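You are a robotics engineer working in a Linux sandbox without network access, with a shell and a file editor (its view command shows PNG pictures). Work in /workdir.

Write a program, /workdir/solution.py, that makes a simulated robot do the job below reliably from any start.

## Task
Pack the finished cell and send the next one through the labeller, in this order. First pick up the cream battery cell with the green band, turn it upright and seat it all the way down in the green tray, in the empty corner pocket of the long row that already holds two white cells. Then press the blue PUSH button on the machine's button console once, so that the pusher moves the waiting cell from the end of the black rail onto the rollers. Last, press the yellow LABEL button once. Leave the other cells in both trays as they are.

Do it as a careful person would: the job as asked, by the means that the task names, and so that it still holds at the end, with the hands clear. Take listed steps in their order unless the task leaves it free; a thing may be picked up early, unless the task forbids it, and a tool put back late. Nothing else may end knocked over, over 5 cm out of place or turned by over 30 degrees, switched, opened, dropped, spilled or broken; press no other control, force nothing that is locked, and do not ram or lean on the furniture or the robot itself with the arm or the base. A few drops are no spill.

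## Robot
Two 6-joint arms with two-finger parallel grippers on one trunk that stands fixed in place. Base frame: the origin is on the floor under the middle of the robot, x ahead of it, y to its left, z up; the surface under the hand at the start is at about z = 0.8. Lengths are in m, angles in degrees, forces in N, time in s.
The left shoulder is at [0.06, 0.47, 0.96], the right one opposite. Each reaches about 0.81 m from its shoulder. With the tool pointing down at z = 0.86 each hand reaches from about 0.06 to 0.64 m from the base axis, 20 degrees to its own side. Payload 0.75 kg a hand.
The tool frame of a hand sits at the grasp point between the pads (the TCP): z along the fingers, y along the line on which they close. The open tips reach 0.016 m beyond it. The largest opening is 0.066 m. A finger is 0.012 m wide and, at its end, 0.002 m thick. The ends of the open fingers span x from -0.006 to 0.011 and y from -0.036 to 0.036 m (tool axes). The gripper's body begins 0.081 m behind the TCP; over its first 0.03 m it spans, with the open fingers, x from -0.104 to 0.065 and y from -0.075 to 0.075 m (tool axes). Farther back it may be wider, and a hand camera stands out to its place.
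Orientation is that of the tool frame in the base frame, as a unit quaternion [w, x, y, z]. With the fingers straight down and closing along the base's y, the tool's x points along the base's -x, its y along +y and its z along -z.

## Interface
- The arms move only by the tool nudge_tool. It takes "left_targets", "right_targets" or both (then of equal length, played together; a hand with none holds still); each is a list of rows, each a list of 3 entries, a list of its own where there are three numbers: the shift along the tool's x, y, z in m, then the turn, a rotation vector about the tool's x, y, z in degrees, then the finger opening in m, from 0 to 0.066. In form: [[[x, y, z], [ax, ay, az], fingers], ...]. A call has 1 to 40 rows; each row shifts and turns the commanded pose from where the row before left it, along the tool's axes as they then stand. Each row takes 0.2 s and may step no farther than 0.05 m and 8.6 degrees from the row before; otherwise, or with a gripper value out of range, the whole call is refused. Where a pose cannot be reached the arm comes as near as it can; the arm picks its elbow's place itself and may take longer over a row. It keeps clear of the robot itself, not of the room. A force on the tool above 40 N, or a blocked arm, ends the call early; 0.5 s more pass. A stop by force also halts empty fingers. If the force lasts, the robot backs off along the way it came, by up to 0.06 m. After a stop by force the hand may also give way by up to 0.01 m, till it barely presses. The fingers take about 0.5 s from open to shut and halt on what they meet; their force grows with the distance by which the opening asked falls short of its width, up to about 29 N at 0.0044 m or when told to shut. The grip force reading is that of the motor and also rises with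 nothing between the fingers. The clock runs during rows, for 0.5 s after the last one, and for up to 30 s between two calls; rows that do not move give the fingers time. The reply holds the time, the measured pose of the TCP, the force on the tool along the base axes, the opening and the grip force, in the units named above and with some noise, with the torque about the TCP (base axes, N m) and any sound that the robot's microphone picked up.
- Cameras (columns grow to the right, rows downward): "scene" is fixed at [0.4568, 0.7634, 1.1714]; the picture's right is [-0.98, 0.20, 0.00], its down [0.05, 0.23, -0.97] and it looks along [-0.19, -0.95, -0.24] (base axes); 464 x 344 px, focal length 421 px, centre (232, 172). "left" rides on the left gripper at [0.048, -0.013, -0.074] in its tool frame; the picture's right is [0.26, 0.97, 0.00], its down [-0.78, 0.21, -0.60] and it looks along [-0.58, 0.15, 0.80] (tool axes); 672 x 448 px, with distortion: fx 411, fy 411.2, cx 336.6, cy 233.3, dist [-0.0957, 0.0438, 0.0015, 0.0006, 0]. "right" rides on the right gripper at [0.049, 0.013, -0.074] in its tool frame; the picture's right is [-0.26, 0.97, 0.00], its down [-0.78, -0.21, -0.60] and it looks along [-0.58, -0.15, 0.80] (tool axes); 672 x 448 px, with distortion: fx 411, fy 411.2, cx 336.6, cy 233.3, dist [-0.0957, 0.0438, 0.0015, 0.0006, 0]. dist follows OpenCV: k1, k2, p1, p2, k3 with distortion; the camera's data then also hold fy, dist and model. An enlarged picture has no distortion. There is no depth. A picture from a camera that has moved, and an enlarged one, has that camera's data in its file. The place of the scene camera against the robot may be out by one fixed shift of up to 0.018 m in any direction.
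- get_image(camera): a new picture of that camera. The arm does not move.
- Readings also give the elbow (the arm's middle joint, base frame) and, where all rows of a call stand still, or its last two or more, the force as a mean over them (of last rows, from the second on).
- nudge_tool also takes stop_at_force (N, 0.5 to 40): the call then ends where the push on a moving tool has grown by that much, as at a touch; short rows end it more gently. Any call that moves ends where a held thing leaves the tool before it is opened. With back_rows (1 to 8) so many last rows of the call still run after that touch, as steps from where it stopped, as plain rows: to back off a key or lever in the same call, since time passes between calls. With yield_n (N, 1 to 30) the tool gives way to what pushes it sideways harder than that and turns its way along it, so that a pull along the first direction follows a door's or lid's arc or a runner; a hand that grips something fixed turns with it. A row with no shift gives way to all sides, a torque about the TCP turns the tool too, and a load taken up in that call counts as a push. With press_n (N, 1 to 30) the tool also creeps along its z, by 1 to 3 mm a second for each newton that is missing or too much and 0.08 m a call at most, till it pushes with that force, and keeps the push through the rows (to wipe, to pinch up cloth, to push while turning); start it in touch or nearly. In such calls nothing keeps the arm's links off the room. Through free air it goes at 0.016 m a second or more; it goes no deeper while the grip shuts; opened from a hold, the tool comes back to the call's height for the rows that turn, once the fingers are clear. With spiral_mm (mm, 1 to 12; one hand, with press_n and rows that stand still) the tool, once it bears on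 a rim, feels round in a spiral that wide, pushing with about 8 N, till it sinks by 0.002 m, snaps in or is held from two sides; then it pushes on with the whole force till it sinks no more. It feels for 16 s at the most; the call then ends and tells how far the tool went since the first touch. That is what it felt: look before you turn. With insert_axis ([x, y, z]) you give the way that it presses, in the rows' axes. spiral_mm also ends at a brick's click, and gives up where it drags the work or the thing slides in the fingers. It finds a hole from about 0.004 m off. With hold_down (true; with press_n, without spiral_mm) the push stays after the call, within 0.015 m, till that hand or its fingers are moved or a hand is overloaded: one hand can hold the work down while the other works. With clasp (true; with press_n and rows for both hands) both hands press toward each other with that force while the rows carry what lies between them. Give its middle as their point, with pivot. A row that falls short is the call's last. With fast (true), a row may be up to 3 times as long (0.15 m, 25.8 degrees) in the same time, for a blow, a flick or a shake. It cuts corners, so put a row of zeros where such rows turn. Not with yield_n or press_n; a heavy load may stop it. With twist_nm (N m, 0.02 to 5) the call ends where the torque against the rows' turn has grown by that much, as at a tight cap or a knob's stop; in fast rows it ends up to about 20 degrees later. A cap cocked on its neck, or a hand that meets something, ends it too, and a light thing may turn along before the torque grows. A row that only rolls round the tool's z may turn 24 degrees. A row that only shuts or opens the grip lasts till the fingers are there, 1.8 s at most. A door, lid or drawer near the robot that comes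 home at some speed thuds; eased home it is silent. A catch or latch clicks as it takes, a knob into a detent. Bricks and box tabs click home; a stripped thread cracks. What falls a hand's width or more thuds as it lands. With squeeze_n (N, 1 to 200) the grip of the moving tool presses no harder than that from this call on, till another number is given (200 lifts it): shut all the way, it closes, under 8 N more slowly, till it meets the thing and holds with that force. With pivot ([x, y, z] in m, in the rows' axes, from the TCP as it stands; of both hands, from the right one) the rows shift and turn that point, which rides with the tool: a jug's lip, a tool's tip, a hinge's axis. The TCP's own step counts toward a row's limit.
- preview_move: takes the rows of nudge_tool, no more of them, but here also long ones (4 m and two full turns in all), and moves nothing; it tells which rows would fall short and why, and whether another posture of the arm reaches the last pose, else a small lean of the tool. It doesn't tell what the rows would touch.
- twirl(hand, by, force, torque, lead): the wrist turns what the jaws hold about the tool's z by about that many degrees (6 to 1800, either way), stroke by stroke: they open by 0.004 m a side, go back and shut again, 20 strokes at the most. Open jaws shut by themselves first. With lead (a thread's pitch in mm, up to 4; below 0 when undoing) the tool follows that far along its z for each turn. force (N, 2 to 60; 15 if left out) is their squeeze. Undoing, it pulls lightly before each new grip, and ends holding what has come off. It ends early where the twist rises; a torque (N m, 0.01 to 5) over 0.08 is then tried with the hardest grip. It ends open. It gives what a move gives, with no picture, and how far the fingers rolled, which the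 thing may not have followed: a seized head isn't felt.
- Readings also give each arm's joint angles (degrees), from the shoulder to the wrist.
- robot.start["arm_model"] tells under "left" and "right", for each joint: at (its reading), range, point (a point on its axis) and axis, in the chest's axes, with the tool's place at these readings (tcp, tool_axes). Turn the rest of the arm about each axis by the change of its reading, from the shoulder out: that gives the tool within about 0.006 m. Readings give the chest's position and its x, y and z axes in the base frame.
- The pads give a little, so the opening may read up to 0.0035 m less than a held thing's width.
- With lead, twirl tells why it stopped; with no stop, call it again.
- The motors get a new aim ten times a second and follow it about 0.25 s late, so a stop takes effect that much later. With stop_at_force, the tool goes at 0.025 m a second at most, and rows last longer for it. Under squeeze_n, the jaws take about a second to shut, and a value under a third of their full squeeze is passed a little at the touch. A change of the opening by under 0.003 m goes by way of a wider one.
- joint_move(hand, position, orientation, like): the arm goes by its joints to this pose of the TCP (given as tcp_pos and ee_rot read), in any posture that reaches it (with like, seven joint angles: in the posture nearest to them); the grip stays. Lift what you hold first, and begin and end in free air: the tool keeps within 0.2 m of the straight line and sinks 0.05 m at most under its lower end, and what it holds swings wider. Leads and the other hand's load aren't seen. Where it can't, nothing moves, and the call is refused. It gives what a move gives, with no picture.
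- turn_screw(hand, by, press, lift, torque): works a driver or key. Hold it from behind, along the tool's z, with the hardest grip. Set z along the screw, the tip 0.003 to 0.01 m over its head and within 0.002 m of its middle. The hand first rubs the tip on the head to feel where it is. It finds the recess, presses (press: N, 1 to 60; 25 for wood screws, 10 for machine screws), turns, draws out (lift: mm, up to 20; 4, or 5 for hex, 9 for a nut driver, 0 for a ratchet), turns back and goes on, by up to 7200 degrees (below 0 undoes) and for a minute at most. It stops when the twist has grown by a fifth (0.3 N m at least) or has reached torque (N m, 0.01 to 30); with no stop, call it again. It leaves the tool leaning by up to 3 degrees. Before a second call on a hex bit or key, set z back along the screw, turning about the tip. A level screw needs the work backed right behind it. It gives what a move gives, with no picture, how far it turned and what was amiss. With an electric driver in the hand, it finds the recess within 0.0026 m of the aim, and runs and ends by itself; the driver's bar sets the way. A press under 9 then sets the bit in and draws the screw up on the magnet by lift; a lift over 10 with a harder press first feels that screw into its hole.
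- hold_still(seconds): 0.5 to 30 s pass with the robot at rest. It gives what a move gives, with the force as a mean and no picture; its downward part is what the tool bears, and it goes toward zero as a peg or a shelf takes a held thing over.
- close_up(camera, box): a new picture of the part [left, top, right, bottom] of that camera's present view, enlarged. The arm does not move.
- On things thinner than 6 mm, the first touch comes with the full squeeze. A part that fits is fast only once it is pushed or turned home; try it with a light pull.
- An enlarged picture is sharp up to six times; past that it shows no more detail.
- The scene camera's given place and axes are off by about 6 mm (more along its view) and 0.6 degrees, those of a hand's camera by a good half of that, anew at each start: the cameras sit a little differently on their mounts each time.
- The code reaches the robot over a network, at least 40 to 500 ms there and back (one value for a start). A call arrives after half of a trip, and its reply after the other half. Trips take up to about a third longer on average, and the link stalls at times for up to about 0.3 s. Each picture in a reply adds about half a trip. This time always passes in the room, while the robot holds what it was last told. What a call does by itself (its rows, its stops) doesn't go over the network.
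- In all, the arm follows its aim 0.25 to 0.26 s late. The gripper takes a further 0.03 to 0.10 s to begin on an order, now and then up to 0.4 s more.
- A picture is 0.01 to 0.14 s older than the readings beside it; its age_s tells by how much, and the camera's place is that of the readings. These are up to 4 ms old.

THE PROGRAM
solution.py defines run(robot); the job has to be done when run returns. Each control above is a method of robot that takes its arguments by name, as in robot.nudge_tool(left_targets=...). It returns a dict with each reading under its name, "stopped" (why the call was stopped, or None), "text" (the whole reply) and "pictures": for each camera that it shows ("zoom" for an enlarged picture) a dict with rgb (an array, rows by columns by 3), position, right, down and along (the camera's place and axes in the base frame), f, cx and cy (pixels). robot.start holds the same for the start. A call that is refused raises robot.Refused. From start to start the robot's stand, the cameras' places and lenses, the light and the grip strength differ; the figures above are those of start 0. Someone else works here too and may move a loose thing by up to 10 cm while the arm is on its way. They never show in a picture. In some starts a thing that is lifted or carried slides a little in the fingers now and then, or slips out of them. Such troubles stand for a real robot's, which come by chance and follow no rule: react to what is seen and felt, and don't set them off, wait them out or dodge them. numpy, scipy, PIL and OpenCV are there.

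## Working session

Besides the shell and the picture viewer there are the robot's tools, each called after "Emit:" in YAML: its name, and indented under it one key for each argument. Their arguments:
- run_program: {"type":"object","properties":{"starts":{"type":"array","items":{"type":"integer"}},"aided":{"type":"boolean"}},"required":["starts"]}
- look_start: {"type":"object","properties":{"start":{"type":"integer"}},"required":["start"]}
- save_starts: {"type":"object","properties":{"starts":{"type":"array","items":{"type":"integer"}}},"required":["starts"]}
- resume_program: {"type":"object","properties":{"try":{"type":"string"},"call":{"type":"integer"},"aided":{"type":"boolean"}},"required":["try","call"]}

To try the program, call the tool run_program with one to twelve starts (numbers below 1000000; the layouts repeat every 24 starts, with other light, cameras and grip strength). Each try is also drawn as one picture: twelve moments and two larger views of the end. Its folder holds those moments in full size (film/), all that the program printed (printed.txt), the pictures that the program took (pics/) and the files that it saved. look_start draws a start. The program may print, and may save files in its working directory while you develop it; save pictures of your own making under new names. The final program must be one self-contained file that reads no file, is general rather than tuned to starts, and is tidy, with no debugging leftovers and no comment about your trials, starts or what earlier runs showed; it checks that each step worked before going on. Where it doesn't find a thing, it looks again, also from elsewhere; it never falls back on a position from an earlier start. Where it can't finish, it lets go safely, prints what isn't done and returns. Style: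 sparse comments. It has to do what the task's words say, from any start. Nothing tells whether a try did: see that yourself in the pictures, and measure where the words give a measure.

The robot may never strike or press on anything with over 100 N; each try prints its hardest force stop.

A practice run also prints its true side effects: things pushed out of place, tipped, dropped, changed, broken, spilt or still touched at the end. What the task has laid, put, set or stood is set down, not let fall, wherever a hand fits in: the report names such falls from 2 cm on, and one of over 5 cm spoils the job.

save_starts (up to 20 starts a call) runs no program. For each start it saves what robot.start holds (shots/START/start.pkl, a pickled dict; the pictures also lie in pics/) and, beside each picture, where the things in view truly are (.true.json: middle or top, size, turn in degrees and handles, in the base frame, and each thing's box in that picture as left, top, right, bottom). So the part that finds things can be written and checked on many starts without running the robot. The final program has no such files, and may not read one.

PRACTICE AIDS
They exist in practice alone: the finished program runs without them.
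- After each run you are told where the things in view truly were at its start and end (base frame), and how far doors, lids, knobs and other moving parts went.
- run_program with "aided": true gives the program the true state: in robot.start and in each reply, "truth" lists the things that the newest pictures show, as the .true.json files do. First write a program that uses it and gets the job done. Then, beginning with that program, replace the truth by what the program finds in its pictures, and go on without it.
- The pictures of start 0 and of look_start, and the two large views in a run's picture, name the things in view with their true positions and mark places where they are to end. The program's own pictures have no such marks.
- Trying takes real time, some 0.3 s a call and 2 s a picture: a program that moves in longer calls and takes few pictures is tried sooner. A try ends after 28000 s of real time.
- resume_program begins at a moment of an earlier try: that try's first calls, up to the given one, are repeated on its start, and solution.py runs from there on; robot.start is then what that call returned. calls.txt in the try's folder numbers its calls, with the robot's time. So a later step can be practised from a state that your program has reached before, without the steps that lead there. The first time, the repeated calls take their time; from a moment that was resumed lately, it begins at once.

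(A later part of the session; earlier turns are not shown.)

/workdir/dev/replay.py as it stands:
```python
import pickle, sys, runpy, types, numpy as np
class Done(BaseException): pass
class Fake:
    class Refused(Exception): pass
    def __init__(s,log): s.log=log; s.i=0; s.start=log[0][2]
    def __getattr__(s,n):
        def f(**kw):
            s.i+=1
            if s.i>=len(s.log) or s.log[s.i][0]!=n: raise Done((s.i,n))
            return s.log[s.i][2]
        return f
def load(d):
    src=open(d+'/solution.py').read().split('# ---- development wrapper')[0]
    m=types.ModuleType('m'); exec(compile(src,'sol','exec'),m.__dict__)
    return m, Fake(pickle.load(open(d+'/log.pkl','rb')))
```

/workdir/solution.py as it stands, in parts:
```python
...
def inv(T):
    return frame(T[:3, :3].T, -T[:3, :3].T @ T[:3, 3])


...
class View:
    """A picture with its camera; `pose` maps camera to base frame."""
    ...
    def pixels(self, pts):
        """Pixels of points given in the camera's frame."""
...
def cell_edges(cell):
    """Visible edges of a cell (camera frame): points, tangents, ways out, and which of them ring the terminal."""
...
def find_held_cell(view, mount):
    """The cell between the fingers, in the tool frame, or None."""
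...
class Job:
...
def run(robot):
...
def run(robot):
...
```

```bash
cd /workdir && cat > dev/tr.sh <<'E'
#!/bin/bash
grep -vE "${3:-note_con}" runs/$1/trace.txt | awk '/ step_down /{printf "%s ", substr($0,index($0,"["));next}{print ""; print}' | grep -v '^$' | sed 's/  */ /g' | cut -c1-300 | sed -n "${2:-1,60}p"
E
chmod +x dev/tr.sh; dev/tr.sh 035_start22 3,30 'note_c'; grep -E "gauge" runs/031_start15/trace.txt
```

```text
35 t115 gauge [-38.6 0.2 37.9] [47. -0.3]
38 t127 gauge [-36.2 3. 41. ] [45.1 -2.7]
38 t127 find_tray_again True [383.7 -90. 827.5]
40 t131 gauge [-36.5 3. 40.7] [45.3 -2.7]
40 t131 find_tray_again True [383.8 -90.6 827.7]
40 t131 bring True [ 73. 47. 64. -51. 86. -64.] foot-rim [-2.1 0.7 13. ] tilt [0.6 0.2] ([0.368, -0.03, 0.874], 91.0, 3)
[-0.1 1.1 5.5] [0. 0.9 4.5] [-0.4 0.2 2.6] [-1.2 0.1 -0.9] [ 0.3 0.5 -0.3] [ 0.4 0.4 -0.4] [ 0.9 -0.3 -0.1] [-0.1 -0.9 -0.3] [1. 0.1 0.1] [0.7 0.3 0. ] [ 0.1 0.3 -0.1] 
51 t150 feel_in foot-rim [ 1.2 2.3 -0.1] tilt [0.5 0.3] ([0.372, -0.029, 0.861], 91.0, 3)
52 t150 gauge [-38.5 0.1 38. ] [47. -0.2]
52 t150 find_tray_again True [383.9 -90.2 827.4]
55 t155 gauge [-36.8 3.1 40.2] [45.6 -2.7]
55 t155 find_tray_again True [384. -90.1 827.3]
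57 t159 gauge [-36.2 2.9 41.2] [45. -2.6]
57 t159 find_tray_again True [383.9 -90.3 827.5]
57 t159 bring True [ 73. 47. 64. -51. 86. -64.] foot-rim [ 0.4 -0.3 13.3] tilt [-0.7 0.3] ([0.37, -0.031, 0.874], 91.0, 3)
[ 0.7 -0.7 6.7] [0.3 0.2 5.1] [-0. 0.4 3.8] [-0.4 0.7 1.8] [-0.3 0.2 -1.5] [2. 0.6 1.5] [ 1.3 -0.2 0. ] [ 0.3 -0.9 -0.1] [2. 0.7 0.2] [ 1.2 0.6 -0.1] [ 0.5 0.3 -0.2] [-0.2 0.2 -0.2] 
69 t179 feel_in foot-rim [ 1.2 2. -0.2] tilt [-1.6 0.6] ([0.37, -0.028, 0.861], 91.0, 3)
70 t179 gauge [-38.6 0.1 37.7] [47.2 -0.2]
70 t179 find_tray_again True [384.1 -90.9 827.2]
73 t184 gauge [-38.7 0.2 37.7] [47.3 -0.3]
73 t184 find_tray_again True [383.9 -90.7 827.4]
73 t184 bring True [ 73. 48. 62. -53. 89. -66.] foot-rim [ 0.4 1.3 15.7] tilt [ 0.3 -0.4] ([0.371, -0.032, 0.876], 91.0, 0)
[ 0.6 -1.1 9.7] [-0.3 -0.4 7.3] [ 0. -0.2 6.7] [-0.7 -0.5 4.1] [0.9 0.1 2.4] [1. 0.1 2.2] [0.9 0.2 0.2] [-0.9 -0.2 -3.4] [-1.9 -1. 13.4] [-1.6 -0.9 7.8] [-0.9 -0.4 1.4] [ 0.6 -0.4 0.3] [ 0.9 -0.5 0.2] 
86 t207 feel_in foot-rim [ -0. 1.2 -22.8] tilt [-0. 0.5] ([0.371, -0.032, 0.838], 91.0, 1)
87 t207 gauge [-38.3 -0.4 38.1] [46.9 0.2]
87 t207 find_tray_again True [383.6 -90.6 827.4]
90 t214 seat True
91 t214 find_tray_again True [384. -90.6 827.5]
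34 t119 gauge  [-41.2  -0.8  37.9] [47.2  0.8]
37 t131 gauge  [-41.   -0.6  38. ] [47.1  0.6]
39 t134 gauge  [-41.   -0.7  37.9] [47.1  0.7]
41 t136 gauge  [-41.   -0.6  38. ] [47.1  0.6]
54 t159 gauge  [-41.    0.6  37.8] [47.2 -0.5]
57 t164 gauge  [-41.1  -0.1  38. ] [47.2  0.2]
70 t188 gauge  [-41.1   0.5  37.6] [47.3 -0.4]
```

```bash
cd /workdir && cat > dev/t_held.py <<'E'
import sys,glob,pickle; sys.path.insert(0,'dev')
from replay import *
from multiprocessing import Pool
def one(d):
    m,R=load(d); out=[]
    f=m.find_held_cell
    def g(view,mount):
        r=f(view,mount); pic=list(R.log[R.i][2]['pictures'].values())[0]
        T={x['name']:x for x in R.log[R.i][2].get('truth',[])}
        out.append(dict(d=d,i=R.i,pic=pic,mount=mount,held=r,pose=view.pose,truth=T.get('labelled cell'))); return r
    m.find_held_cell=g
    def stop(*a): raise Done()
    m.Job.press=stop
    try: m.run(R)
    except Done as e: pass
    return out
if __name__=='__main__':
    res=sum(Pool(2).map(one,sorted(sum((glob.glob('runs/%s_*'%a) for a in sys.argv[1:]),[]))),[])
    pickle.dump(res,open('dev/held.pkl','wb')); print(len(res))
E
time OMP_NUM_THREADS=1 python3 dev/t_held.py 030 031 035 && cat > dev/t_held2.py <<'E'
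import pickle,runpy,numpy as np,cv2,sys
M=runpy.run_path('solution.py'); globals().update({k:v for k,v in M.items() if not k.startswith('__')})
res=pickle.load(open('dev/held.pkl','rb'))
ims=[]
for d,i in (('035_start22',35),('035_start22',38),('035_start22',52),('035_start22',57),('031_start15',54),('031_start15',70)):
    r=[r for r in res if r['d'].endswith(d) and r['i']==i][0]; v=View(r['pic']); cell=inv(r['mount'])@r['held']
    px=v.pixels(cell_edges(cell)[0]); c=((px.min(0)+px.max(0))/2).astype(int); x0,y0=max(c[0]-100,0),max(c[1]-100,0)
    im=cv2.resize(np.asarray(r['pic']['rgb'])[y0:y0+200,x0:x0+200,::-1].copy(),(440,440),interpolation=cv2.INTER_CUBIC)
    for p in px: cv2.circle(im,tuple(((p-[x0,y0]+0.5)*2.2).astype(int)),1,(0,0,255),-1)
    ims.append(im)
cv2.imwrite('dev/held_fits.png',np.vstack([np.hstack(ims[:3]),np.hstack(ims[3:])]))
E
python3 dev/t_held2.py
```

```text
120
real	3m11.457s
user	5m34.443s
sys	0m9.430s
```

View /workdir/dev/held_fits.png

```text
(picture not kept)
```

```bash
cd /workdir && grep -E "find_tray" runs/031_start15/trace.txt | head -8 && cat > dev/t_held3.py <<'E'
import pickle,runpy,numpy as np,cv2,sys,time,inspect
M=runpy.run_path('solution.py'); globals().update({k:v for k,v in M.items() if not k.startswith('__')})
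np.set_printoptions(precision=1,suppress=True,linewidth=200)
res=pickle.load(open('dev/held.pkl','rb')); t0=time.time(); errs=[]
for d in sorted({r['d'] for r in res}):
    rs=[r for r in res if r['d']==d]
    H=[find_held_cell(View(r['pic']),r['mount']) for r in rs]
    F=np.array([h[:3,3] if h is not None else [9,9,9] for h in H]); e=1000*np.linalg.norm(F-np.median(F,0),axis=1); errs+=list(e)
    if e.max()>0.9: print(d,[(r['i'],round(x,1)) for r,x in zip(rs,e) if x>0.9])
print('median %.2f 90%% %.2f'%(np.median(errs),np.percentile(errs,90)),'s/pic %.2f'%((time.time()-t0)/len(res)))
E
python3 dev/t_held3.py
```

```text
37 t131 find_tray_again True [389.5 -37.4 825.1]
39 t134 find_tray_again True [389.4 -37.3 825.6]
41 t136 find_tray_again True [389.4 -36.9 825.5]
54 t159 find_tray_again True [389.4 -38.2 821.1]
57 t164 find_tray_again True [389.  -37.1 825. ]
70 t188 find_tray_again True [389.1 -36.9 825.3]
74 t197 find_tray_again True [389.4 -36.8 825.1]
runs/030_start0 [(32, np.float64(6.2))]
runs/030_start10 [(53, np.float64(2.9))]
runs/030_start12 [(143, np.float64(2.1))]
runs/030_start3 [(49, np.float64(2.2))]
runs/031_start12 [(69, np.float64(1.1))]
runs/031_start13 [(34, np.float64(2.2)), (53, np.float64(1.2))]
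runs/031_start14 [(140, np.float64(2.9))]
runs/031_start15 [(54, np.float64(1.2)), (70, np.float64(1.2))]
runs/031_start16 [(96, np.float64(1.7))]
runs/031_start17 [(36, np.float64(6.2)), (54, np.float64(3.4))]
runs/031_start18 [(49, np.float64(2.5))]
runs/035_start20 [(51, np.float64(2.9))]
runs/035_start21 [(53, np.float64(2.3))]
runs/035_start22 [(38, np.float64(4.5)), (40, np.float64(4.2)), (55, np.float64(3.9)), (57, np.float64(4.6))]
runs/035_start5 [(52, np.float64(2.1))]
runs/035_start6 [(52, np.float64(1.0))]
runs/035_start7 [(47, np.float64(3.7))]
runs/035_start8 [(35, np.float64(3.8)), (54, np.float64(1.1))]
median 0.23 90% 2.55 s/pic 0.73
```

```bash
cd /workdir && wc -l src/*.py && cat build.sh && cat src/a_geom.py src/b_arm.py src/c_view.py
```

```text
   88 src/a_geom.py
  226 src/b_arm.py
   71 src/c_view.py
  138 src/d_tray.py
   84 src/e_calib.py
  158 src/f_cell.py
   41 src/g_console.py
   97 src/h_room.py
  108 src/i_plan.py
  353 src/j_job.py
 1364 total
#!/bin/bash
cat src/[a-z]_*.py "$@" > solution.py
python3 -c "import runpy; assert 'run' in runpy.run_path('solution.py')" && (python3 -m pyflakes solution.py 2>/dev/null; wc -l solution.py)
"""Seat the labelled cell in the green tray, then press PUSH and LABEL."""
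import contextlib
import functools
import itertools

import cv2
import numpy as np
from scipy import ndimage
from scipy.optimize import least_squares
from scipy.spatial.transform import Rotation

TABLE = 0.800
CELL_R, CELL_L = 0.0105, 0.070
TRAY_HALF, TRAY_TOP = np.array([0.041, 0.079]), 0.026
POCKET_R, POCKET_DEPTH = 0.012, 0.023
SEAT = TABLE + TRAY_TOP - POCKET_DEPTH
POCKETS = np.array([[x, y, 0.0] for x in (-0.019, 0.019) for y in (-0.057, -0.019, 0.019, 0.057)])
UP = np.array([0.0, 0.0, 1.0])


class Failed(Exception):
    pass


# ---------------------------------------------------------------- geometry

def unit(v):
    return v / np.linalg.norm(v, axis=-1, keepdims=True)


def ry(deg):
    c, s = np.cos(np.radians(deg)), np.sin(np.radians(deg))
    return np.array([[c, 0, s], [0, 1, 0], [-s, 0, c]])


def rz(deg):
    c, s = np.cos(np.radians(deg)), np.sin(np.radians(deg))
    return np.array([[c, -s, 0], [s, c, 0], [0, 0, 1]])


def frame(rot=np.eye(3), pos=(0, 0, 0)):
    T = np.eye(4)
    T[:3, :3], T[:3, 3] = rot, pos
    return T


def inv(T):
    return frame(T[:3, :3].T, -T[:3, :3].T @ T[:3, 3])


def apply(T, pts):
    return np.asarray(pts) @ T[:3, :3].T + T[:3, 3]


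def twist(v):
    return frame(cv2.Rodrigues(np.asarray(v[3:], float))[0], v[:3])


def rotvec(R):
    return Rotation.from_matrix(R[:3, :3]).as_rotvec()


def shifted(T, d):
    return frame(T[:3, :3], T[:3, 3] + d)


def heading(v):
    return np.degrees(np.arctan2(v[1], v[0]))


def angle(a, b):
    return np.degrees(np.arccos(np.clip(unit(a) @ unit(b), -1, 1)))


def ring(n):
    a = np.arange(n) * 2 * np.pi / n
    return np.c_[np.cos(a), np.sin(a), np.zeros(n)]


def lattice(low, high, step=0.02):
    counts = 1 + np.ceil(np.subtract(high, low) / step).astype(int)
    return np.array(list(itertools.product(*map(np.linspace, low, high, counts))))


def hand_rot(azimuth, tilt):
    """Fingers leaning from straight down toward the azimuth; the camera is above them if tilt < 0."""
    return rz(azimuth) @ ry(180 - tilt)


# ---------------------------------------------------------------- one arm

OPEN = 0.066
PARK = np.array([40.0, -25, 100, 0, 105, 40])
SHOULDER = np.eye(6)[1]


class Stopped(Exception):
    pass


def row_size(A, B):
    """The step between two poses, as a share of the longest row."""
    turn = np.degrees(np.arccos(min((np.trace(A[:3, :3].T @ B[:3, :3]) - 1) / 2, 1)))
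    return max(np.linalg.norm(B[:3, 3] - A[:3, 3]) / 0.05, turn / 8.6)


def refined(path, step):
    parts = [np.linspace(a, b, 2 + int(abs(b - a).max() / step))[:-1] for a, b in itertools.pairwise(path)]
    return np.vstack(parts + [path[-1]])


class Arm:
    """Joint-space control of one arm. `q` holds the true angles: the motors' plus the calibrated offsets."""

    def __init__(self, robot, side):
        self.robot, self.side, self.sign = robot, side, 1 if side == "right" else -1
        model = robot.start["arm_model"][side]
        points = np.array(model["point"])
        self.shoulder = points[1] + robot.start["chest position"]
        self.upper, self.fore, self.hand = np.linalg.norm(
            [points[3] - points[1], points[5] - points[3], model["tcp"] - points[5]], axis=1)
        upper = rz(-self.sign * model["at"][0]) @ (points[3] - points[1])
        self.crook = np.degrees(np.arctan2(upper[0], upper[2])) - model["at"][1]
        self.limits = np.delete(model["range"], 2, 0)
        self.offsets, self.mount_error, self.clicks = np.zeros(6), np.zeros(6), 0
        self.read(robot.start)
        self.rest()
        self.grip = OPEN
        self.given_mount = inv(self.fk(self.motors)) @ View(robot.start["pictures"][side]).pose

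    def fk(self, q):
        s = self.sign
        base = rz(s * q[0])
        fore = base @ ry(q[1] + q[2])
        R = fore @ rz(s * q[3]) @ ry(q[4]) @ rz(s * q[5])
        upper = base @ ry(q[1] + self.crook)
        return frame(R, self.shoulder + self.upper * upper[:, 2] + self.fore * fore[:, 2] + self.hand * R[:, 2])

    def ik(self, T):
        """The posture for a pose, elbow up and wrist bent forward; out of reach, that of the stretched arm."""
        w = T[:3, 3] - self.hand * T[:3, 2] - self.shoulder
        d, a, b = np.linalg.norm(w), self.upper, self.fore
        inner = np.degrees(np.arccos(np.clip([(a * a + d * d - b * b) / (2 * a * d),
                                              (b * b + d * d - a * a) / (2 * b * d)], -1, 1)))
        slope = np.degrees(np.arccos(w[2] / d))
        lift = slope - inner[0] - self.crook
        M = (rz(heading(w)) @ ry(slope + inner[1])).T @ T[:3, :3]
        s = self.sign
        return np.array([s * heading(w), lift, slope + inner[1] - lift, s * heading(M[:2, 2]), angle(M[:, 2], UP),
                         s * heading([-M[2, 0], M[2, 1]])])

    def slack(self, q):
        """Degrees left to the joint limits, to a stretched arm and to a straight or folded wrist."""
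        m = q - self.offsets
        return min((m - self.limits[:, 0]).min(), (self.limits[:, 1] - m).min(),
                   (m[2] - 24) / 2, m[4] - 10, 114 - m[4])

    @property
    def q(self):
        return self.motors + self.offsets

    @property
    def pose(self):
        return self.fk(self.q)

    @property
    def mount(self):
        return self.given_mount @ twist(self.mount_error)

    @property
    def parked(self):
        return abs(self.q - PARK).max() < 10

    def read(self, reply):
        w, x, y, z = reply[self.side + "_ee_rot"]
        self.motors = self.ik(frame(Rotation.from_quat([x, y, z, w]).as_matrix(), reply[self.side + "_tcp_pos"]))
        self.width, self.reply = reply[self.side + "_grip_width"], reply
        self.clicks += str(reply.get("heard")).count("click")

    def rest(self):
        """Take the measured pose for the commanded one, as the robot does after a stop."""
        self.aim, self.command, self.trim = self.motors.copy(), self.fk(self.motors), np.zeros((2, 6))

    def row_to(self, aim):
        """The next row. The robot rounds rows, so what is lost is carried over."""
        step = inv(self.command) @ self.fk(aim)
        shift, turn = step[:3, 3].round(4), np.degrees(rotvec(step)).round(2)
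        self.aim, self.command = aim, self.command @ twist(np.r_[shift, np.radians(turn)])
        return [shift.tolist(), turn.tolist(), self.grip]

    def send(self, aims):
        """Play joint aims as rows."""
        aims = [q for a, b in zip([self.aim] + aims, aims)
                for q in np.linspace(a, b, 2 + int(row_size(self.fk(a), self.fk(b)) / 0.8))[1:]]
        for i in range(0, len(aims), 40):
            rows = [self.row_to(aim) for aim in aims[i:i + 40]]
            self.read(self.robot.nudge_tool(**{self.side + "_targets": rows}))
            if self.reply["stopped"] or abs(self.aim - self.motors).max() > 7:
                self.rest()
                raise Stopped(self.reply["stopped"] or f"the {self.side} arm did not get there")

    def lead(self, q, way):
        """Degrees by which the aims must run ahead of joints that turn this way, against friction and weight."""
        reach = self.upper * ry(q[1] + self.crook)[0, 2] + self.fore * ry(q[1] + q[2])[0, 2]
        forth = np.array([0.12, 1.2 - 1.3 * reach, 0.4, 0.15, 0.15, 0.15])
        back = np.array([-0.12, 0.9 - 5.0 * reach, -0.45, -0.25, -0.25, -0.15])
        return np.where(way > 0, forth + self.trim[0], back + self.trim[1])

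    def follow(self, path, speed=0.4, free=True):
        """Ease through true joint postures. In free air, learn from where the joints come to rest."""
        fine = refined([self.q] + list(path), 1.0) - self.offsets
        poses = [self.fk(q) for q in fine]
        size = np.cumsum([0] + [row_size(a, b) + 1e-6 for a, b in itertools.pairwise(poses)])
        n = 2 + int(1.2 * size[-1] / speed + min(3 * np.sqrt(size[-1] / speed), 5))
        t = np.arange(n) + 0.5
        t = np.cumsum(np.sin(np.minimum(np.minimum(t, n - t) / 7, 1) * np.pi / 2))
        rows = np.array([np.interp(t / t[-1] * size[-1], size, fine[:, j]) for j in range(6)]).T
        aims, way, turned = [], np.zeros(6), fine[0]
        for i, q in enumerate(rows):
            ahead = rows[min(i + 1, n - 1)] - turned
            way = np.where(abs(ahead) > 0.03, np.sign(ahead), way)
            turned = np.where((q - turned) * way > 0, q, turned)
            aims.append(np.where(way == 0, self.aim, q + self.lead(q, way)))
        self.send(aims)
        if free:
            gain = 0.9 if size[-1] < 0.3 else 0.5
            self.trim += gain * np.clip(fine[-1] - self.motors, -0.6, 0.6) * [way > 0, way < 0]
            self.trim = np.clip(self.trim, -1.5, 1.5)

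    def solved(self, q, point, goal, joints):
        """The posture near q that brings a point of the tool to the goal by these three joints."""
        steps = np.eye(6)[joints]
        for _ in range(3):
            here = apply(self.fk(q), point)
            J = np.array([apply(self.fk(q + step), point) - here for step in steps]).T
            q = q + np.linalg.solve(J, goal - here) @ steps
        return q

    def nudged(self, shift, point=(0, 0, 0)):
        """The posture that shifts a point of the tool a little; the wrist only keeps it level on the way down."""
        q = self.ik(shifted(self.pose, min(shift[2], 0) * UP))
        return self.solved(q, point, apply(self.pose, point) + shift, [0, 1, 2])

    def outward(self, spot):
        return unit((spot - self.shoulder) * [1, 1, 0])

    def settle(self, goal):
        for _ in range(6):
            miss = goal - self.pose[:3, 3]
            if np.linalg.norm(miss) < 0.002:
                break
            self.follow([self.nudged(miss)], speed=0.15)

    def step_down(self, point, spot, drop, push=0.0):
        """Lower a point of the tool over a spot, the shoulder pressing by `push` degrees more; how far it sank."""
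        before = apply(self.pose, point)
        aside = 0.7 * (spot - before)[:2]
        aside *= 0.002 / max(np.linalg.norm(aside), 0.002)
        self.follow([self.nudged(np.r_[aside, -drop], point) + push * SHOULDER], speed=0.08, free=not push)
        return before[2] - apply(self.pose, point)[2]

    def approach(self, point, spot):
        """Come down on a spot in free air. Small steps that never reverse the shoulder are the most exact."""
        for _ in range(16):
            if apply(self.pose, point)[2] < spot[2] + 0.001:
                break
            self.step_down(point, spot, 0.002)

    def touch_down(self, point, spot):
        """Go on down until the point bears lightly on something or is well below the spot."""
        while self.step_down(point, spot, 0.003, push=0.3) > 0.001 and apply(self.pose, point)[2] > spot[2] - 0.004:
            pass

    def line(self, goal, **how):
        """Move the tool along a straight line."""
        start = self.pose
        turn, shift = rotvec(inv(start) @ goal), goal[:3, 3] - start[:3, 3]
        shares = np.linspace(0, 1, 2 + int(3 * row_size(start, goal)))[1:]
        path = [self.ik(shifted(start @ twist(np.r_[0, 0, 0, turn * t]), shift * t)) for t in shares]
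        if min(map(self.slack, path)) < min(self.slack(self.q), 0) - 3:
            raise Stopped(f"the {self.side} arm cannot reach that far")
        self.follow(path, **how)

    def rise(self, height):
        """Go straight up. Friction alone can set off the force stop, so a stop here does not end it."""
        top = shifted(self.pose, height * UP)
        for _ in range(3):
            with contextlib.suppress(Stopped):
                return self.line(top, speed=0.15, free=False)

    def poke(self, point, shift):
        """Push a point of the tool through the shift and twice as far again, then lift it off at once.

        The shoulder stays at rest during the push, as its jerky start would make a button bounce."""
        turn = self.solved(self.q, point, apply(self.pose, point) + shift, [2, 3, 4]) - self.q
        end = self.motors + 3 * turn
        end = np.where(abs(turn) > 0.05, end + self.lead(end, turn), self.aim)
        with contextlib.suppress(Stopped):
            self.send(list(np.linspace(self.aim, end, 6)[1:] - 0.3 * SHOULDER))
        self.send([self.motors - 4.5 * SHOULDER])

    def set_grip(self, width):
        self.grip = width
        self.send([self.aim] * 4)

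    def look(self):
        """A picture from the hand camera, with the calibrated pose."""
        view = View(self.robot.get_image(camera=self.side)["pictures"][self.side])
        view.motors = self.motors
        return self.placed(view)

    def placed(self, view):
        view.pose = self.fk(view.motors + self.offsets) @ self.mount
        return view

# ---------------------------------------------------------------- pictures

class View:
    """A picture with its camera; `pose` maps camera to base frame."""

    def __init__(self, pic):
        rgb = cv2.GaussianBlur(np.asarray(pic["rgb"], np.float32), (0, 0), 0.8)
        few = rgb[::4, ::4].reshape(-1, 3)
        grey = few[(few.min(1) > 0.75 * few.max(1)) & (few.max(1) > 80) & (few.max(1) < 245)]
        self.rgb = rgb / np.median(grey / grey.mean(1, keepdims=True), 0) if len(grey) > 100 else rgb
        self.h, self.w = self.rgb.shape[:2]
        self.K = np.array([[pic["f"], 0, pic["cx"]], [0, pic.get("fy", pic["f"]), pic["cy"]], [0, 0, 1]], float)
        self.dist = np.array(pic.get("dist", np.zeros(5)), float)
        axes = Rotation.from_matrix(np.c_[pic["right"], pic["down"], pic["along"]]).as_matrix()
        self.pose = frame(axes, pic["position"])

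    def pixels(self, pts):
        """Pixels of points given in the camera's frame."""
        z = np.maximum(pts[..., 2], 1e-3)
        x, y = np.clip(pts[..., 0] / z, -3, 3), np.clip(pts[..., 1] / z, -3, 3)
        k1, k2, p1, p2 = self.dist[:4]
        r2 = x * x + y * y
        k = 1 + k1 * r2 + k2 * r2 * r2
        u = x * k + 2 * p1 * x * y + p2 * (r2 + 2 * x * x)
        v = y * k + 2 * p2 * x * y + p1 * (r2 + 2 * y * y)
        return np.stack([u * self.K[0, 0] + self.K[0, 2], v * self.K[1, 1] + self.K[1, 2]], -1)

    def project(self, pts):
        return self.pixels(apply(inv(self.pose), pts))

    def rays(self, px):
        xy = cv2.undistortPoints(np.asarray(px, float).reshape(-1, 1, 2), self.K, self.dist)[:, 0]
        return unit(np.c_[xy, np.ones(len(xy))])

    def on_plane(self, px, z):
        d = self.rays(px) @ self.pose[:3, :3].T
        return self.pose[:3, 3] + d * ((z - self.pose[2, 3]) / np.minimum(d[:, 2:], -1e-3))

    def outline(self, pts, along, out):
        """Pixels and outward normals of edge points that run along and face out as given (camera frame)."""
        px = self.pixels(pts)
        normal = unit((self.pixels(pts + 1e-4 * along) - px)[:, ::-1] * [1, -1] + 1e-12)
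        return px, normal * np.sign((normal * (self.pixels(pts + 1e-4 * out) - px)).sum(1))[:, None]

    def inside(self, px, margin=2):
        return (px >= margin).all(-1) & (px[..., 0] < self.w - margin) & (px[..., 1] < self.h - margin)


def sample(img, px):
    if img.ndim == 3:
        return np.stack([sample(img[..., c], px) for c in range(img.shape[2])], -1)
    return ndimage.map_coordinates(img, [px[..., 1], px[..., 0]], output=np.float32, order=1, mode="nearest")


def blobs(mask, least):
    """Pixel lists of the connected regions, largest first."""
    n, labels, stats, _ = cv2.connectedComponentsWithStats(mask.astype(np.uint8))
    order = sorted((i for i in range(1, n) if stats[i, 4] >= least), key=lambda i: -stats[i, 4])
    return [np.argwhere(labels == i)[:, ::-1].astype(float) for i in order[:12]]


def falling_edges(img, px, normal, reach):
    """Offset and size of the steepest fall of img along each normal."""
    t = np.arange(-reach - 1, reach + 1.01, 0.5)
    prof = sample(img, px[:, None] + normal[:, None] * t[:, None])
    fall = prof[:, :-4] - prof[:, 4:]
    k = np.clip((fall * (1 - 0.4 * (t[2:-2] / reach) ** 2)).argmax(1), 1, fall.shape[1] - 2)
    a, b, c = (fall[np.arange(len(k)), k + j] for j in (-1, 0, 1))
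    return t[k + 2] + 0.5 * np.clip(0.5 * (a - c) / np.minimum(a - 2 * b + c, -1e-6), -1, 1), b
```

```bash
cd /workdir && cat src/d_tray.py src/e_calib.py src/f_cell.py
```

```text
# ---------------------------------------------------------------- the green tray

def tray_edges():
    """Points on the edges of the tray's top, each with the way off the top."""
    pts, out = [], []
    for c in POCKETS:
        pts.append(c + POCKET_R * ring(28))
        out.append(-ring(28))
    for axis, sign in itertools.product((0, 1), (-1, 1)):
        t = np.arange(-TRAY_HALF[1 - axis] + 0.004, TRAY_HALF[1 - axis] - 0.003, 0.003)
        side, way = np.zeros((len(t), 3)), np.zeros((len(t), 3))
        side[:, axis], side[:, 1 - axis], way[:, axis] = sign * TRAY_HALF[axis], t, sign
        pts.append(side)
        out.append(way)
    return np.vstack(pts), np.vstack(out)


def greenness(view):
    r, g, b = np.moveaxis(view.rgb, -1, 0)
    amount = g - (r + b) / 2
    return amount, (g - r > 0.22 * g + 4) & (g - b > 0.12 * g + 2) & (b > 0.75 * r)


def guess_trays(view):
    """Rough frames of the tray's top, from matching its plan to the picture seen from above."""
    amount, green = greenness(view)
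    found = blobs(green, 300)
    if not found:
        return []
    level = np.percentile(amount[found[0][:, 1].astype(int), found[0][:, 0].astype(int)], 70)
    centre = np.median(view.on_plane(found[0][::5], TABLE + TRAY_TOP), 0)
    step, n, m = 0.002, 85, 45
    gx, gy = np.meshgrid(np.arange(-n, n + 1) * step, np.arange(-n, n + 1) * step)
    tx, ty = (a[n - m:n + m + 1, n - m:n + m + 1] for a in (gx, gy))
    top = (abs(tx) < TRAY_HALF[0]) & (abs(ty) < TRAY_HALF[1])
    hole = np.min([np.hypot(tx - c[0], ty - c[1]) for c in POCKETS], 0) < POCKET_R
    plan = np.where(top, np.where(hole, -2.0, 1.0), -1.0).astype(np.float32)
    plan = plan[:, m - 28:m + 29].copy()
    face = np.clip((amount / level - 0.55) / 0.3, 0, 1) * green
    seen = (face - 0.35 * ((view.rgb.max(-1) > 90) | green) * (1 - face)).astype(np.float32)
    best = []
    for yaw, dz in itertools.product(range(-90, 90, 5), (-0.02, 0, 0.02)):
        mid = view.pose[:3, 3] + (centre - view.pose[:3, 3]) * (1 + dz / (centre[2] - view.pose[2, 3]))
        px = view.project(np.stack([gx, gy, 0 * gx], -1) @ rz(yaw).T + mid).astype(np.float32)
        score = cv2.matchTemplate(cv2.remap(seen, px, None, cv2.INTER_LINEAR), plan, cv2.TM_CCORR)
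        _, peak, _, (i, j) = cv2.minMaxLoc(score)
        best.append((peak, frame(rz(yaw), mid + rz(yaw) @ [(i + 28 - n) * step, (j + m - n) * step, 0])))
    best.sort(key=lambda b: -b[0])
    return [T for _, T in best[:4]]


def fit_tray(view, guess, doubt):
    """The tray's top in the camera's frame, and how many edge points bear it out. `doubt` is that of its level."""
    amount, green = greenness(view)
    pts, out = tray_edges()
    near_green = cv2.dilate(green.astype(np.float32), np.ones((3, 3)))
    start = T = inv(view.pose) @ guess
    level = np.percentile(amount[green], 70) if green.any() else np.inf
    for reach in (14, 8, 5, 3, 2):
        px, normal = view.outline(apply(T, pts), np.cross(UP, out) @ T[:3, :3].T, out @ T[:3, :3].T)
        offset, fall = falling_edges(amount, px, normal, reach)
        hit = px + normal * offset[:, None]
        ok = view.inside(hit, 4) & (fall > 0.07 * level) & (sample(amount, hit - 3 * normal) > 0.5 * level)
        rim = np.arange(len(pts)) < 28 * len(POCKETS)
        ok &= ~rim | (sample(near_green, hit + 3 * normal) > 0.5) | (sample(view.rgb[..., 1], hit + 3 * normal) < 60)
        if ok.sum() < 40:
            return None, 0

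        def misfit(v):
            moved = T @ twist(v)
            err = ((view.pixels(apply(moved, pts[ok])) - hit[ok]) * normal[ok]).sum(1)
            drift = inv(start) @ moved
            return np.r_[err, drift[:3, 3] / [0.02, 0.02, doubt / 3], drift[[2, 2, 1], [0, 1, 0]] / [doubt, doubt, 0.06]]

        fit = least_squares(misfit, np.zeros(6), loss="cauchy", f_scale=max(0.5, reach / 5),
                            x_scale=[0.001] * 3 + [0.01] * 3, max_nfev=15)
        T = T @ twist(fit.x)
    return T, int((abs(fit.fun[:-6]) < 1.0).sum())


def behind_cells(eye, pts, radius):
    """Which points of the tray's top a cell in each pocket would hide."""
    ray = ((eye - pts) * (CELL_L - POCKET_DEPTH) / eye[2])[:, None, :2]
    to = (POCKETS - pts[:, None])[..., :2]
    along = np.clip((to * ray).sum(-1) / (ray * ray + 1e-12).sum(-1), 0, 1)
    return np.linalg.norm(to - along[..., None] * ray, axis=-1) < radius


def stray_green(view, seen, filled):
    """The share of green at the tray that this place of it does not account for."""
    back, stray, total = inv(seen), 0, 0
    for blob in blobs(cv2.erode(greenness(view)[1].astype(np.uint8), np.ones((3, 3))), 100):
        ray = view.rays(blob[::7]) @ back[:3, :3].T
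        ray /= np.maximum(-ray[:, 2:], 1e-3)
        pts = back[:3, 3] + ray * (back[2, 3] + np.linspace(0, TRAY_TOP, 9))[:, None, None]
        fits = (abs(pts[..., :2]) < TRAY_HALF + 0.002).all(-1).any(0)
        if fits.any():
            fits &= ~behind_cells(back[:3, 3], pts[0], CELL_R - 0.002)[:, filled].any(1)
            stray, total = stray + (~fits).sum(), total + len(fits)
    return stray / total if total else 1.0


def find_tray(view, filled):
    """The tray's top in the camera's frame, or None."""
    fits = [fit_tray(view, guess, 0.06) for guess in guess_trays(view)]
    for seen, support in sorted(fits, key=lambda fit: -fit[1]):
        if support > 110 and min(stray_green(view, seen @ frame(rz(a)), filled) for a in (0, 180)) < 0.03:
            return seen
    return None


def confirm_tray(view, tray, filled):
    """The tray's top in the camera's frame if it is about where expected, be it half hidden; else None."""
    seen, support = fit_tray(view, tray, 0.003)
    return seen if support > 60 and stray_green(view, seen, filled) < 0.03 else None


def filled_pockets(sightings):
    """Which pockets hold cells, from what hides the tray's top in several views."""
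    pts = lattice((*(0.003 - TRAY_HALF), 0), (*(TRAY_HALF - 0.003), 0), 0.003)
    choices = np.array(list(itertools.product((False, True), repeat=len(POCKETS))))
    misfit = 0
    for view, seen in sightings:
        px = view.pixels(apply(seen, pts))
        green = sample(greenness(view)[1].astype(np.float32), px) > 0.5
        light = ~green & (sample(view.rgb.min(-1), px) > 75)
        hidden = behind_cells(inv(seen)[:3, 3], pts, CELL_R) @ choices.T
        misfit = misfit + np.where(hidden, green[:, None], light[:, None])[view.inside(px)].sum(0)
    return choices[misfit.argmin()]


def goal_pocket(filled):
    """The empty corner pocket of the long row that holds two cells, in the tray's frame."""
    ends = [POCKETS[row + k] for row in (0, 4) for k in (0, 3) if filled[row:row + 4].sum() == 2 and not filled[row + k]]
    if len(ends) != 1:
        raise Failed("no row of the green tray shows two cells and one empty corner pocket")
    return ends[0]

# ---------------------------------------------------------------- calibration

def finger_outline(width):
    """Points on the outline of both fingertips in the tool frame, with the way along the outline."""
    edges = np.array([[[12.3, 12.0, -4.0], [8.3, 2.9, 16.0]],
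                      [[8.3, 0.4, 16.0], [-1.6, 0.4, 16.0]],
                      [[-1.6, 0.4, 16.0], [-12.1, 3.3, -14.0]]]) / 1000 + [0, width / 2, 0]
    t = np.linspace(0.15, 0.85, 8)[:, None]
    pts, ways = [], []
    for side in (-1, 1):
        for a, b in edges * [1, side, 1]:
            pts.append(a + (b - a) * t)
            ways.append(np.tile(-side * unit(b - a), (len(t), 1)))
    return np.vstack(pts), np.vstack(ways)


def find_fingers(views, mount):
    """Edge pixels and normals of the open fingertips, which stay dark in all pictures of one hand."""
    view, img = views[0], np.max([v.rgb.mean(-1) for v in views], 0)
    pts, ways = finger_outline(OPEN)
    local = apply(inv(mount), pts)
    normal = unit((view.pixels(apply(inv(mount), pts + 1e-4 * ways)) - view.pixels(local))[:, ::-1] * [1, -1])
    grid = np.array(list(itertools.product(np.arange(-12, 12.1, 1.0) / 1000, repeat=3)))
    px = view.pixels(local + grid[:, None])
    light = np.minimum(img, 130)
    px = px[(sample(light, px + 3 * normal) - sample(light, px - 3 * normal)).sum(1).argmax()]
    offset, fall = falling_edges(-img, px, normal, 5)
    ok = fall > 25
    return (view, pts[ok], (px + normal * offset[:, None])[ok], normal[ok]) if ok.sum() > 28 else None


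class Calibration:
    """Joint offsets and camera mounts that make all sightings of the tray and the fingertips agree."""

    SIGHT = np.r_[0.0007, 0.0007, 0.0009, np.radians([0.35, 0.35, 0.25])]
    PRIOR = np.r_[1.2, 1.0, 1.2, 2.5, 2.0, 2.5, [0.004] * 3, np.radians([0.3] * 3)]

    def __init__(self, arms):
        self.arms, self.sightings, self.fingers = arms, [], {}
        self.places, self.cost = [], 0.0

    @property
    def tray(self):
        x, y, yaw = self.places[-1]
        return frame(rz(yaw), (x, y, TABLE + TRAY_TOP))

    def misfit(self, x, sightings):
        errors = {arm: x[12 * i:12 * i + 12] for i, arm in enumerate(self.arms)}
        mounts = {arm: arm.given_mount @ twist(e[6:]) for arm, e in errors.items()}
        places = x[12 * len(self.arms):].reshape(-1, 3)
        out = [e / self.PRIOR for e in errors.values()]
        for arm, motors, seen, k in sightings:
            place = frame(rz(places[k, 2]), (*places[k, :2], TABLE + TRAY_TOP))
            E = inv(place) @ arm.fk(motors + errors[arm][:6]) @ mounts[arm] @ seen
            out.append(np.r_[E[:3, 3], E[[2, 0, 1], [1, 2, 0]]] / self.SIGHT)
        for arm, (view, pts, hit, normal) in self.fingers.items():
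            err = ((view.pixels(apply(inv(mounts[arm]), pts)) - hit) * normal).sum(1)
            out.append(np.arcsinh(err) / 2.5)
        return np.concatenate(out)

    def solve(self, sightings, places):
        x = np.concatenate([np.r_[a.offsets, a.mount_error] for a in self.arms] + list(places))
        scale = np.r_[np.tile(self.PRIOR, len(self.arms)), np.tile([0.01, 0.01, 2], len(places))]
        return least_squares(self.misfit, x, args=(sightings,), x_scale=scale, max_nfev=8)

    def adopt(self, fit):
        for i, arm in enumerate(self.arms):
            arm.offsets, arm.mount_error = fit.x[12 * i:12 * i + 6], fit.x[12 * i + 6:12 * i + 12]
        self.places, self.cost = list(fit.x[12 * len(self.arms):].reshape(-1, 3)), fit.cost

    def add_tray(self, arm, view, seen):
        """Take in a sighting; one that does not fit the last place of the tray gives it a new place."""
        now = view.pose @ seen
        if self.places and now[:3, 0] @ self.tray[:3, 0] < 0:
            seen, now = seen @ frame(rz(180)), now @ frame(rz(180))
        sightings = self.sightings + [(arm, view.motors, seen, len(self.places) - 1)]
        fit = self.solve(sightings, self.places) if self.places else None
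        if fit is None or fit.cost > self.cost + 25:
            sightings[-1] = (arm, view.motors, seen, len(self.places))
            fit = self.solve(sightings, self.places + [np.r_[now[:2, 3], heading(now[:, 0])]])
        self.sightings = sightings
        self.adopt(fit)
        return seen

# ---------------------------------------------------------------- the labelled cell
# A cell's frame has its origin in the middle of its foot and z toward the banded end.

LABEL_FOOT, BAND_LOW, BAND_HIGH = 0.0047, 0.0548, 0.0621
LABEL_R, CAP_RING, CAP_HEIGHT = 0.0109, 0.00758, 0.070


def cell_frame(foot, axis, across=None):
    x = unit(np.cross(np.eye(3)[abs(axis).argmin()] if across is None else across, axis))
    return frame(np.c_[x, np.cross(axis, x), axis], foot)


def middle(cell):
    return apply(cell, [0, 0, CELL_L / 2])


def lowest(cell):
    return cell[2, 3] + min(CELL_L * cell[2, 2], 0) - CELL_R * np.linalg.norm(cell[:2, 2])


def cell_colours(view):
    """Per pixel: how yellow it is, how much like the green band, and how bright."""
    if not hasattr(view, "cell_colours"):
        r, g, b = np.moveaxis(view.rgb, -1, 0)
        yellow = (np.minimum(r, g) - b) / (view.rgb.max(-1) + 20)
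        band = np.clip((yellow - 0.2) / 0.12, 0, 1) * np.clip(((g - r) / (g + 20) + 0.03) / 0.05, 0, 1)
        view.cell_colours = np.clip(yellow, 0, 0.45), band, np.log(view.rgb.mean(-1) + 15)
    return view.cell_colours


def facing(foot, axis):
    """For cells in the camera's frame: the side toward the camera, the way across it, and the angle to the limb."""
    eye = (foot * axis).sum(-1, keepdims=True) * axis - foot
    reach = np.linalg.norm(eye, axis=-1, keepdims=True) + 1e-9
    return eye / reach, np.cross(axis, eye / reach), np.arccos(np.minimum(CELL_R / reach, 1))


def cell_scores(view, foot, axis):
    """How well the colours fit each of many cell poses (camera frame); a good fit is above 1."""
    yellow, band, bright = cell_colours(view)
    front, across, limb = facing(foot, axis)

    def at(img, heights, turns, radius=CELL_R):
        h, t = (a.ravel() for a in np.meshgrid(heights, turns))
        a = (t * limb if radius >= CELL_R else t * np.ones_like(limb))[..., None]
        pts = foot[:, None] + h[:, None] * axis[:, None] + radius * (np.cos(a) * front[:, None] + np.sin(a) * across[:, None])
        return sample(img, view.pixels(pts)).mean(1)

    cream = np.minimum(yellow / 0.14, 1) * (1 - band)
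    label = np.linspace(LABEL_FOOT + 0.004, BAND_LOW - 0.004, 5)
    spread, circle = np.linspace(-0.7, 0.7, 5), np.arange(8) * np.pi / 4
    score = at(band, [BAND_LOW + 0.002, BAND_HIGH - 0.002], spread) + at(cream, label, spread)
    score -= at(cream + band, label, [-1, 1], CELL_R + 0.003) + 0.5 * at(cream + band, [-0.004, CELL_L - 0.003], spread)
    cap = at(bright, [CELL_L], circle, 0.009) - at(bright, [CELL_L], circle, 0.006)
    return score + 0.5 * np.clip(cap, 0, 1) * (((foot + CELL_L * axis) * axis).sum(1) < 0)


def cell_edges(cell):
    """Visible edges of a cell (camera frame): points, tangents, ways out, and which of them ring the terminal."""
    foot, axis = cell[:3, 3], cell[:3, 2]
    front, across, limb = facing(foot, axis)
    radial = lambda a: np.cos(a)[:, None] * front + np.sin(a)[:, None] * across
    h = np.tile(np.linspace(LABEL_FOOT + 0.002, BAND_HIGH - 0.001, 20), 2)[:, None]
    side, arc, rim = radial(np.repeat([-1, 1], 20) * limb), radial(np.linspace(-0.8, 0.8, 12) * limb), radial(np.arange(32) * np.pi / 16)
    parts = [(foot + h * axis + LABEL_R * side, side * 0 + axis, side)]
    for height, way in ((LABEL_FOOT, -1), (BAND_LOW, -1), (BAND_HIGH, 1)):
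        parts.append((foot + height * axis + LABEL_R * arc, np.cross(axis, arc), arc * 0 + way * axis))
    parts.append((foot + CAP_HEIGHT * axis + CAP_RING * rim, np.cross(axis, rim), rim))
    pts, along, out = (np.vstack(p) for p in zip(*parts))
    return pts, along, out, np.arange(len(pts)) >= len(pts) - len(rim)


def fit_cell(view, cell, prior):
    """Refine a cell's pose (camera frame) on its edges, with the residuals of `prior`; and the share that fits."""
    yellow, _, bright = cell_colours(view)
    scale = view.K[0, 0] / np.linalg.norm(middle(cell))
    pivot = frame(pos=(0, 0, CELL_L / 2))
    for reach in np.maximum(np.array([0.003, 0.002, 0.001, 0.0007]) * scale, (3, 3, 2, 2)):
        pts, along, out, cap = cell_edges(cell)
        px, normal = view.outline(pts, along, out)
        offset, fall = np.where(cap, falling_edges(-0.15 * bright, px, normal, reach), falling_edges(yellow, px, normal, reach))
        hit = px + normal * offset[:, None]
        shown = view.inside(px, 3) & (~cap | (unit(pts[-1]) @ cell[:3, 2] < -0.35))
        ok = shown & (fall > 0.02)
        if ok.sum() < 20:
            return cell, 0.0
        weight = np.clip(fall[ok] / 0.06, 0, 1)

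        def moved(v):
            return cell @ pivot @ twist(np.r_[v, 0]) @ inv(pivot)

        def misfit(v):
            T = moved(v)
            err = ((view.pixels(cell_edges(T)[0][ok]) - hit[ok]) * normal[ok]).sum(1)
            return np.r_[weight * np.arcsinh(err), prior(T)]

        fit = least_squares(misfit, np.zeros(5), loss="soft_l1", x_scale=[0.001] * 3 + [0.02] * 2, max_nfev=12)
        cell = moved(fit.x)
    return cell, (abs(fit.fun[:ok.sum()]) < weight * 1.2).sum() / max(shown.sum(), 60)


def best_cell(view, foot, axis, prior):
    """The best of many guesses (camera frame), refined, and its merit; None if it is no likeness."""
    scores = cell_scores(view, foot, axis)
    k = scores.argmax()
    if scores[k] < 0.6:
        return None, 0
    cell, share = fit_cell(view, cell_frame(foot[k], axis[k]), prior)
    score = cell_scores(view, cell[None, :3, 3], cell[None, :3, 2])[0]
    return (cell, share + score - 0.1 * np.sum(np.square(prior(cell)))) if share > 0.4 and score > 0.7 else (None, 0)


def find_held_cell(view, mount):
    """The cell between the fingers, in the tool frame, or None."""
    lean, slide, depth = (a.ravel()[:, None] for a in np.meshgrid(
        np.radians(np.arange(-30, 150, 3)), np.arange(0.002, 0.056, 0.002), np.arange(-0.004, 0.019, 0.002)))
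    axis = np.hstack([np.sin(lean), 0 * lean, -np.cos(lean)])
    foot = [0.003, 0, 0] + depth * np.hstack([np.cos(lean), 0 * lean, np.sin(lean)]) - (CELL_L - slide) * axis

    def prior(T):
        held = mount @ T
        return [apply(held, [0, 0, 0.05])[1] / 0.001, held[1, 2] / 0.03]

    cell, _ = best_cell(view, apply(inv(mount), foot), axis @ mount[:3, :3], prior)
    return None if cell is None else cell_frame(apply(mount, cell[:3, 3]), mount[:3, :3] @ cell[:3, 2], (0, 1, 0))


def supports(tray, spot, standing):
    """Heights on which a cell could rest if its band is above this spot."""
    local = apply(inv(tray), spot)
    outside = (abs(local[:2]) - TRAY_HALF).max()
    in_pocket = standing and np.linalg.norm((POCKETS - local)[:, :2], axis=1).min() < 0.012
    return [TABLE] * int(outside > 0) + [TABLE + TRAY_TOP] * int(outside < 0.025) + [SEAT] * int(in_pocket)


def find_resting_cell(view, tray):
    """The cell lying or standing on the table or the tray, in the base frame, or None."""
    _, band, _ = cell_colours(view)
    found, back, mid = [], inv(view.pose), (BAND_LOW + BAND_HIGH) / 2
    for spot, floor, standing in itertools.product(blobs(band > 0.5, 25)[:4], (TABLE, SEAT, TABLE + TRAY_TOP), (False, True)):
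        z = floor + (mid if standing else CELL_R)
        centre = np.median(view.on_plane(spot, z + (0 if standing else 0.6 * CELL_R)), 0)
        if np.linalg.norm(centre[:2] - view.pose[:2, 3]) > 0.5 or floor not in supports(tray, centre, standing):
            continue
        spots = lattice((-0.012, -0.012, 0), (0.012, 0.012, 0), 0.002) + [*centre[:2], z]
        ways = UP[None] if standing else ring(72)
        axis = np.repeat(ways, len(spots), 0)
        foot = np.tile(spots, (len(ways), 1)) - mid * axis

        def prior(T):
            W = view.pose @ T
            return np.r_[(apply(W, [0, 0, mid])[2] - z) / 0.0015, (W[:2, 2] if standing else W[2:3, 2]) / 0.015]

        cell, merit = best_cell(view, apply(back, foot), axis @ back[:3, :3].T, prior)
        if cell is not None:
            found.append((merit, view.pose @ cell))
    return max(found, key=lambda f: f[0])[1] if found else None
```

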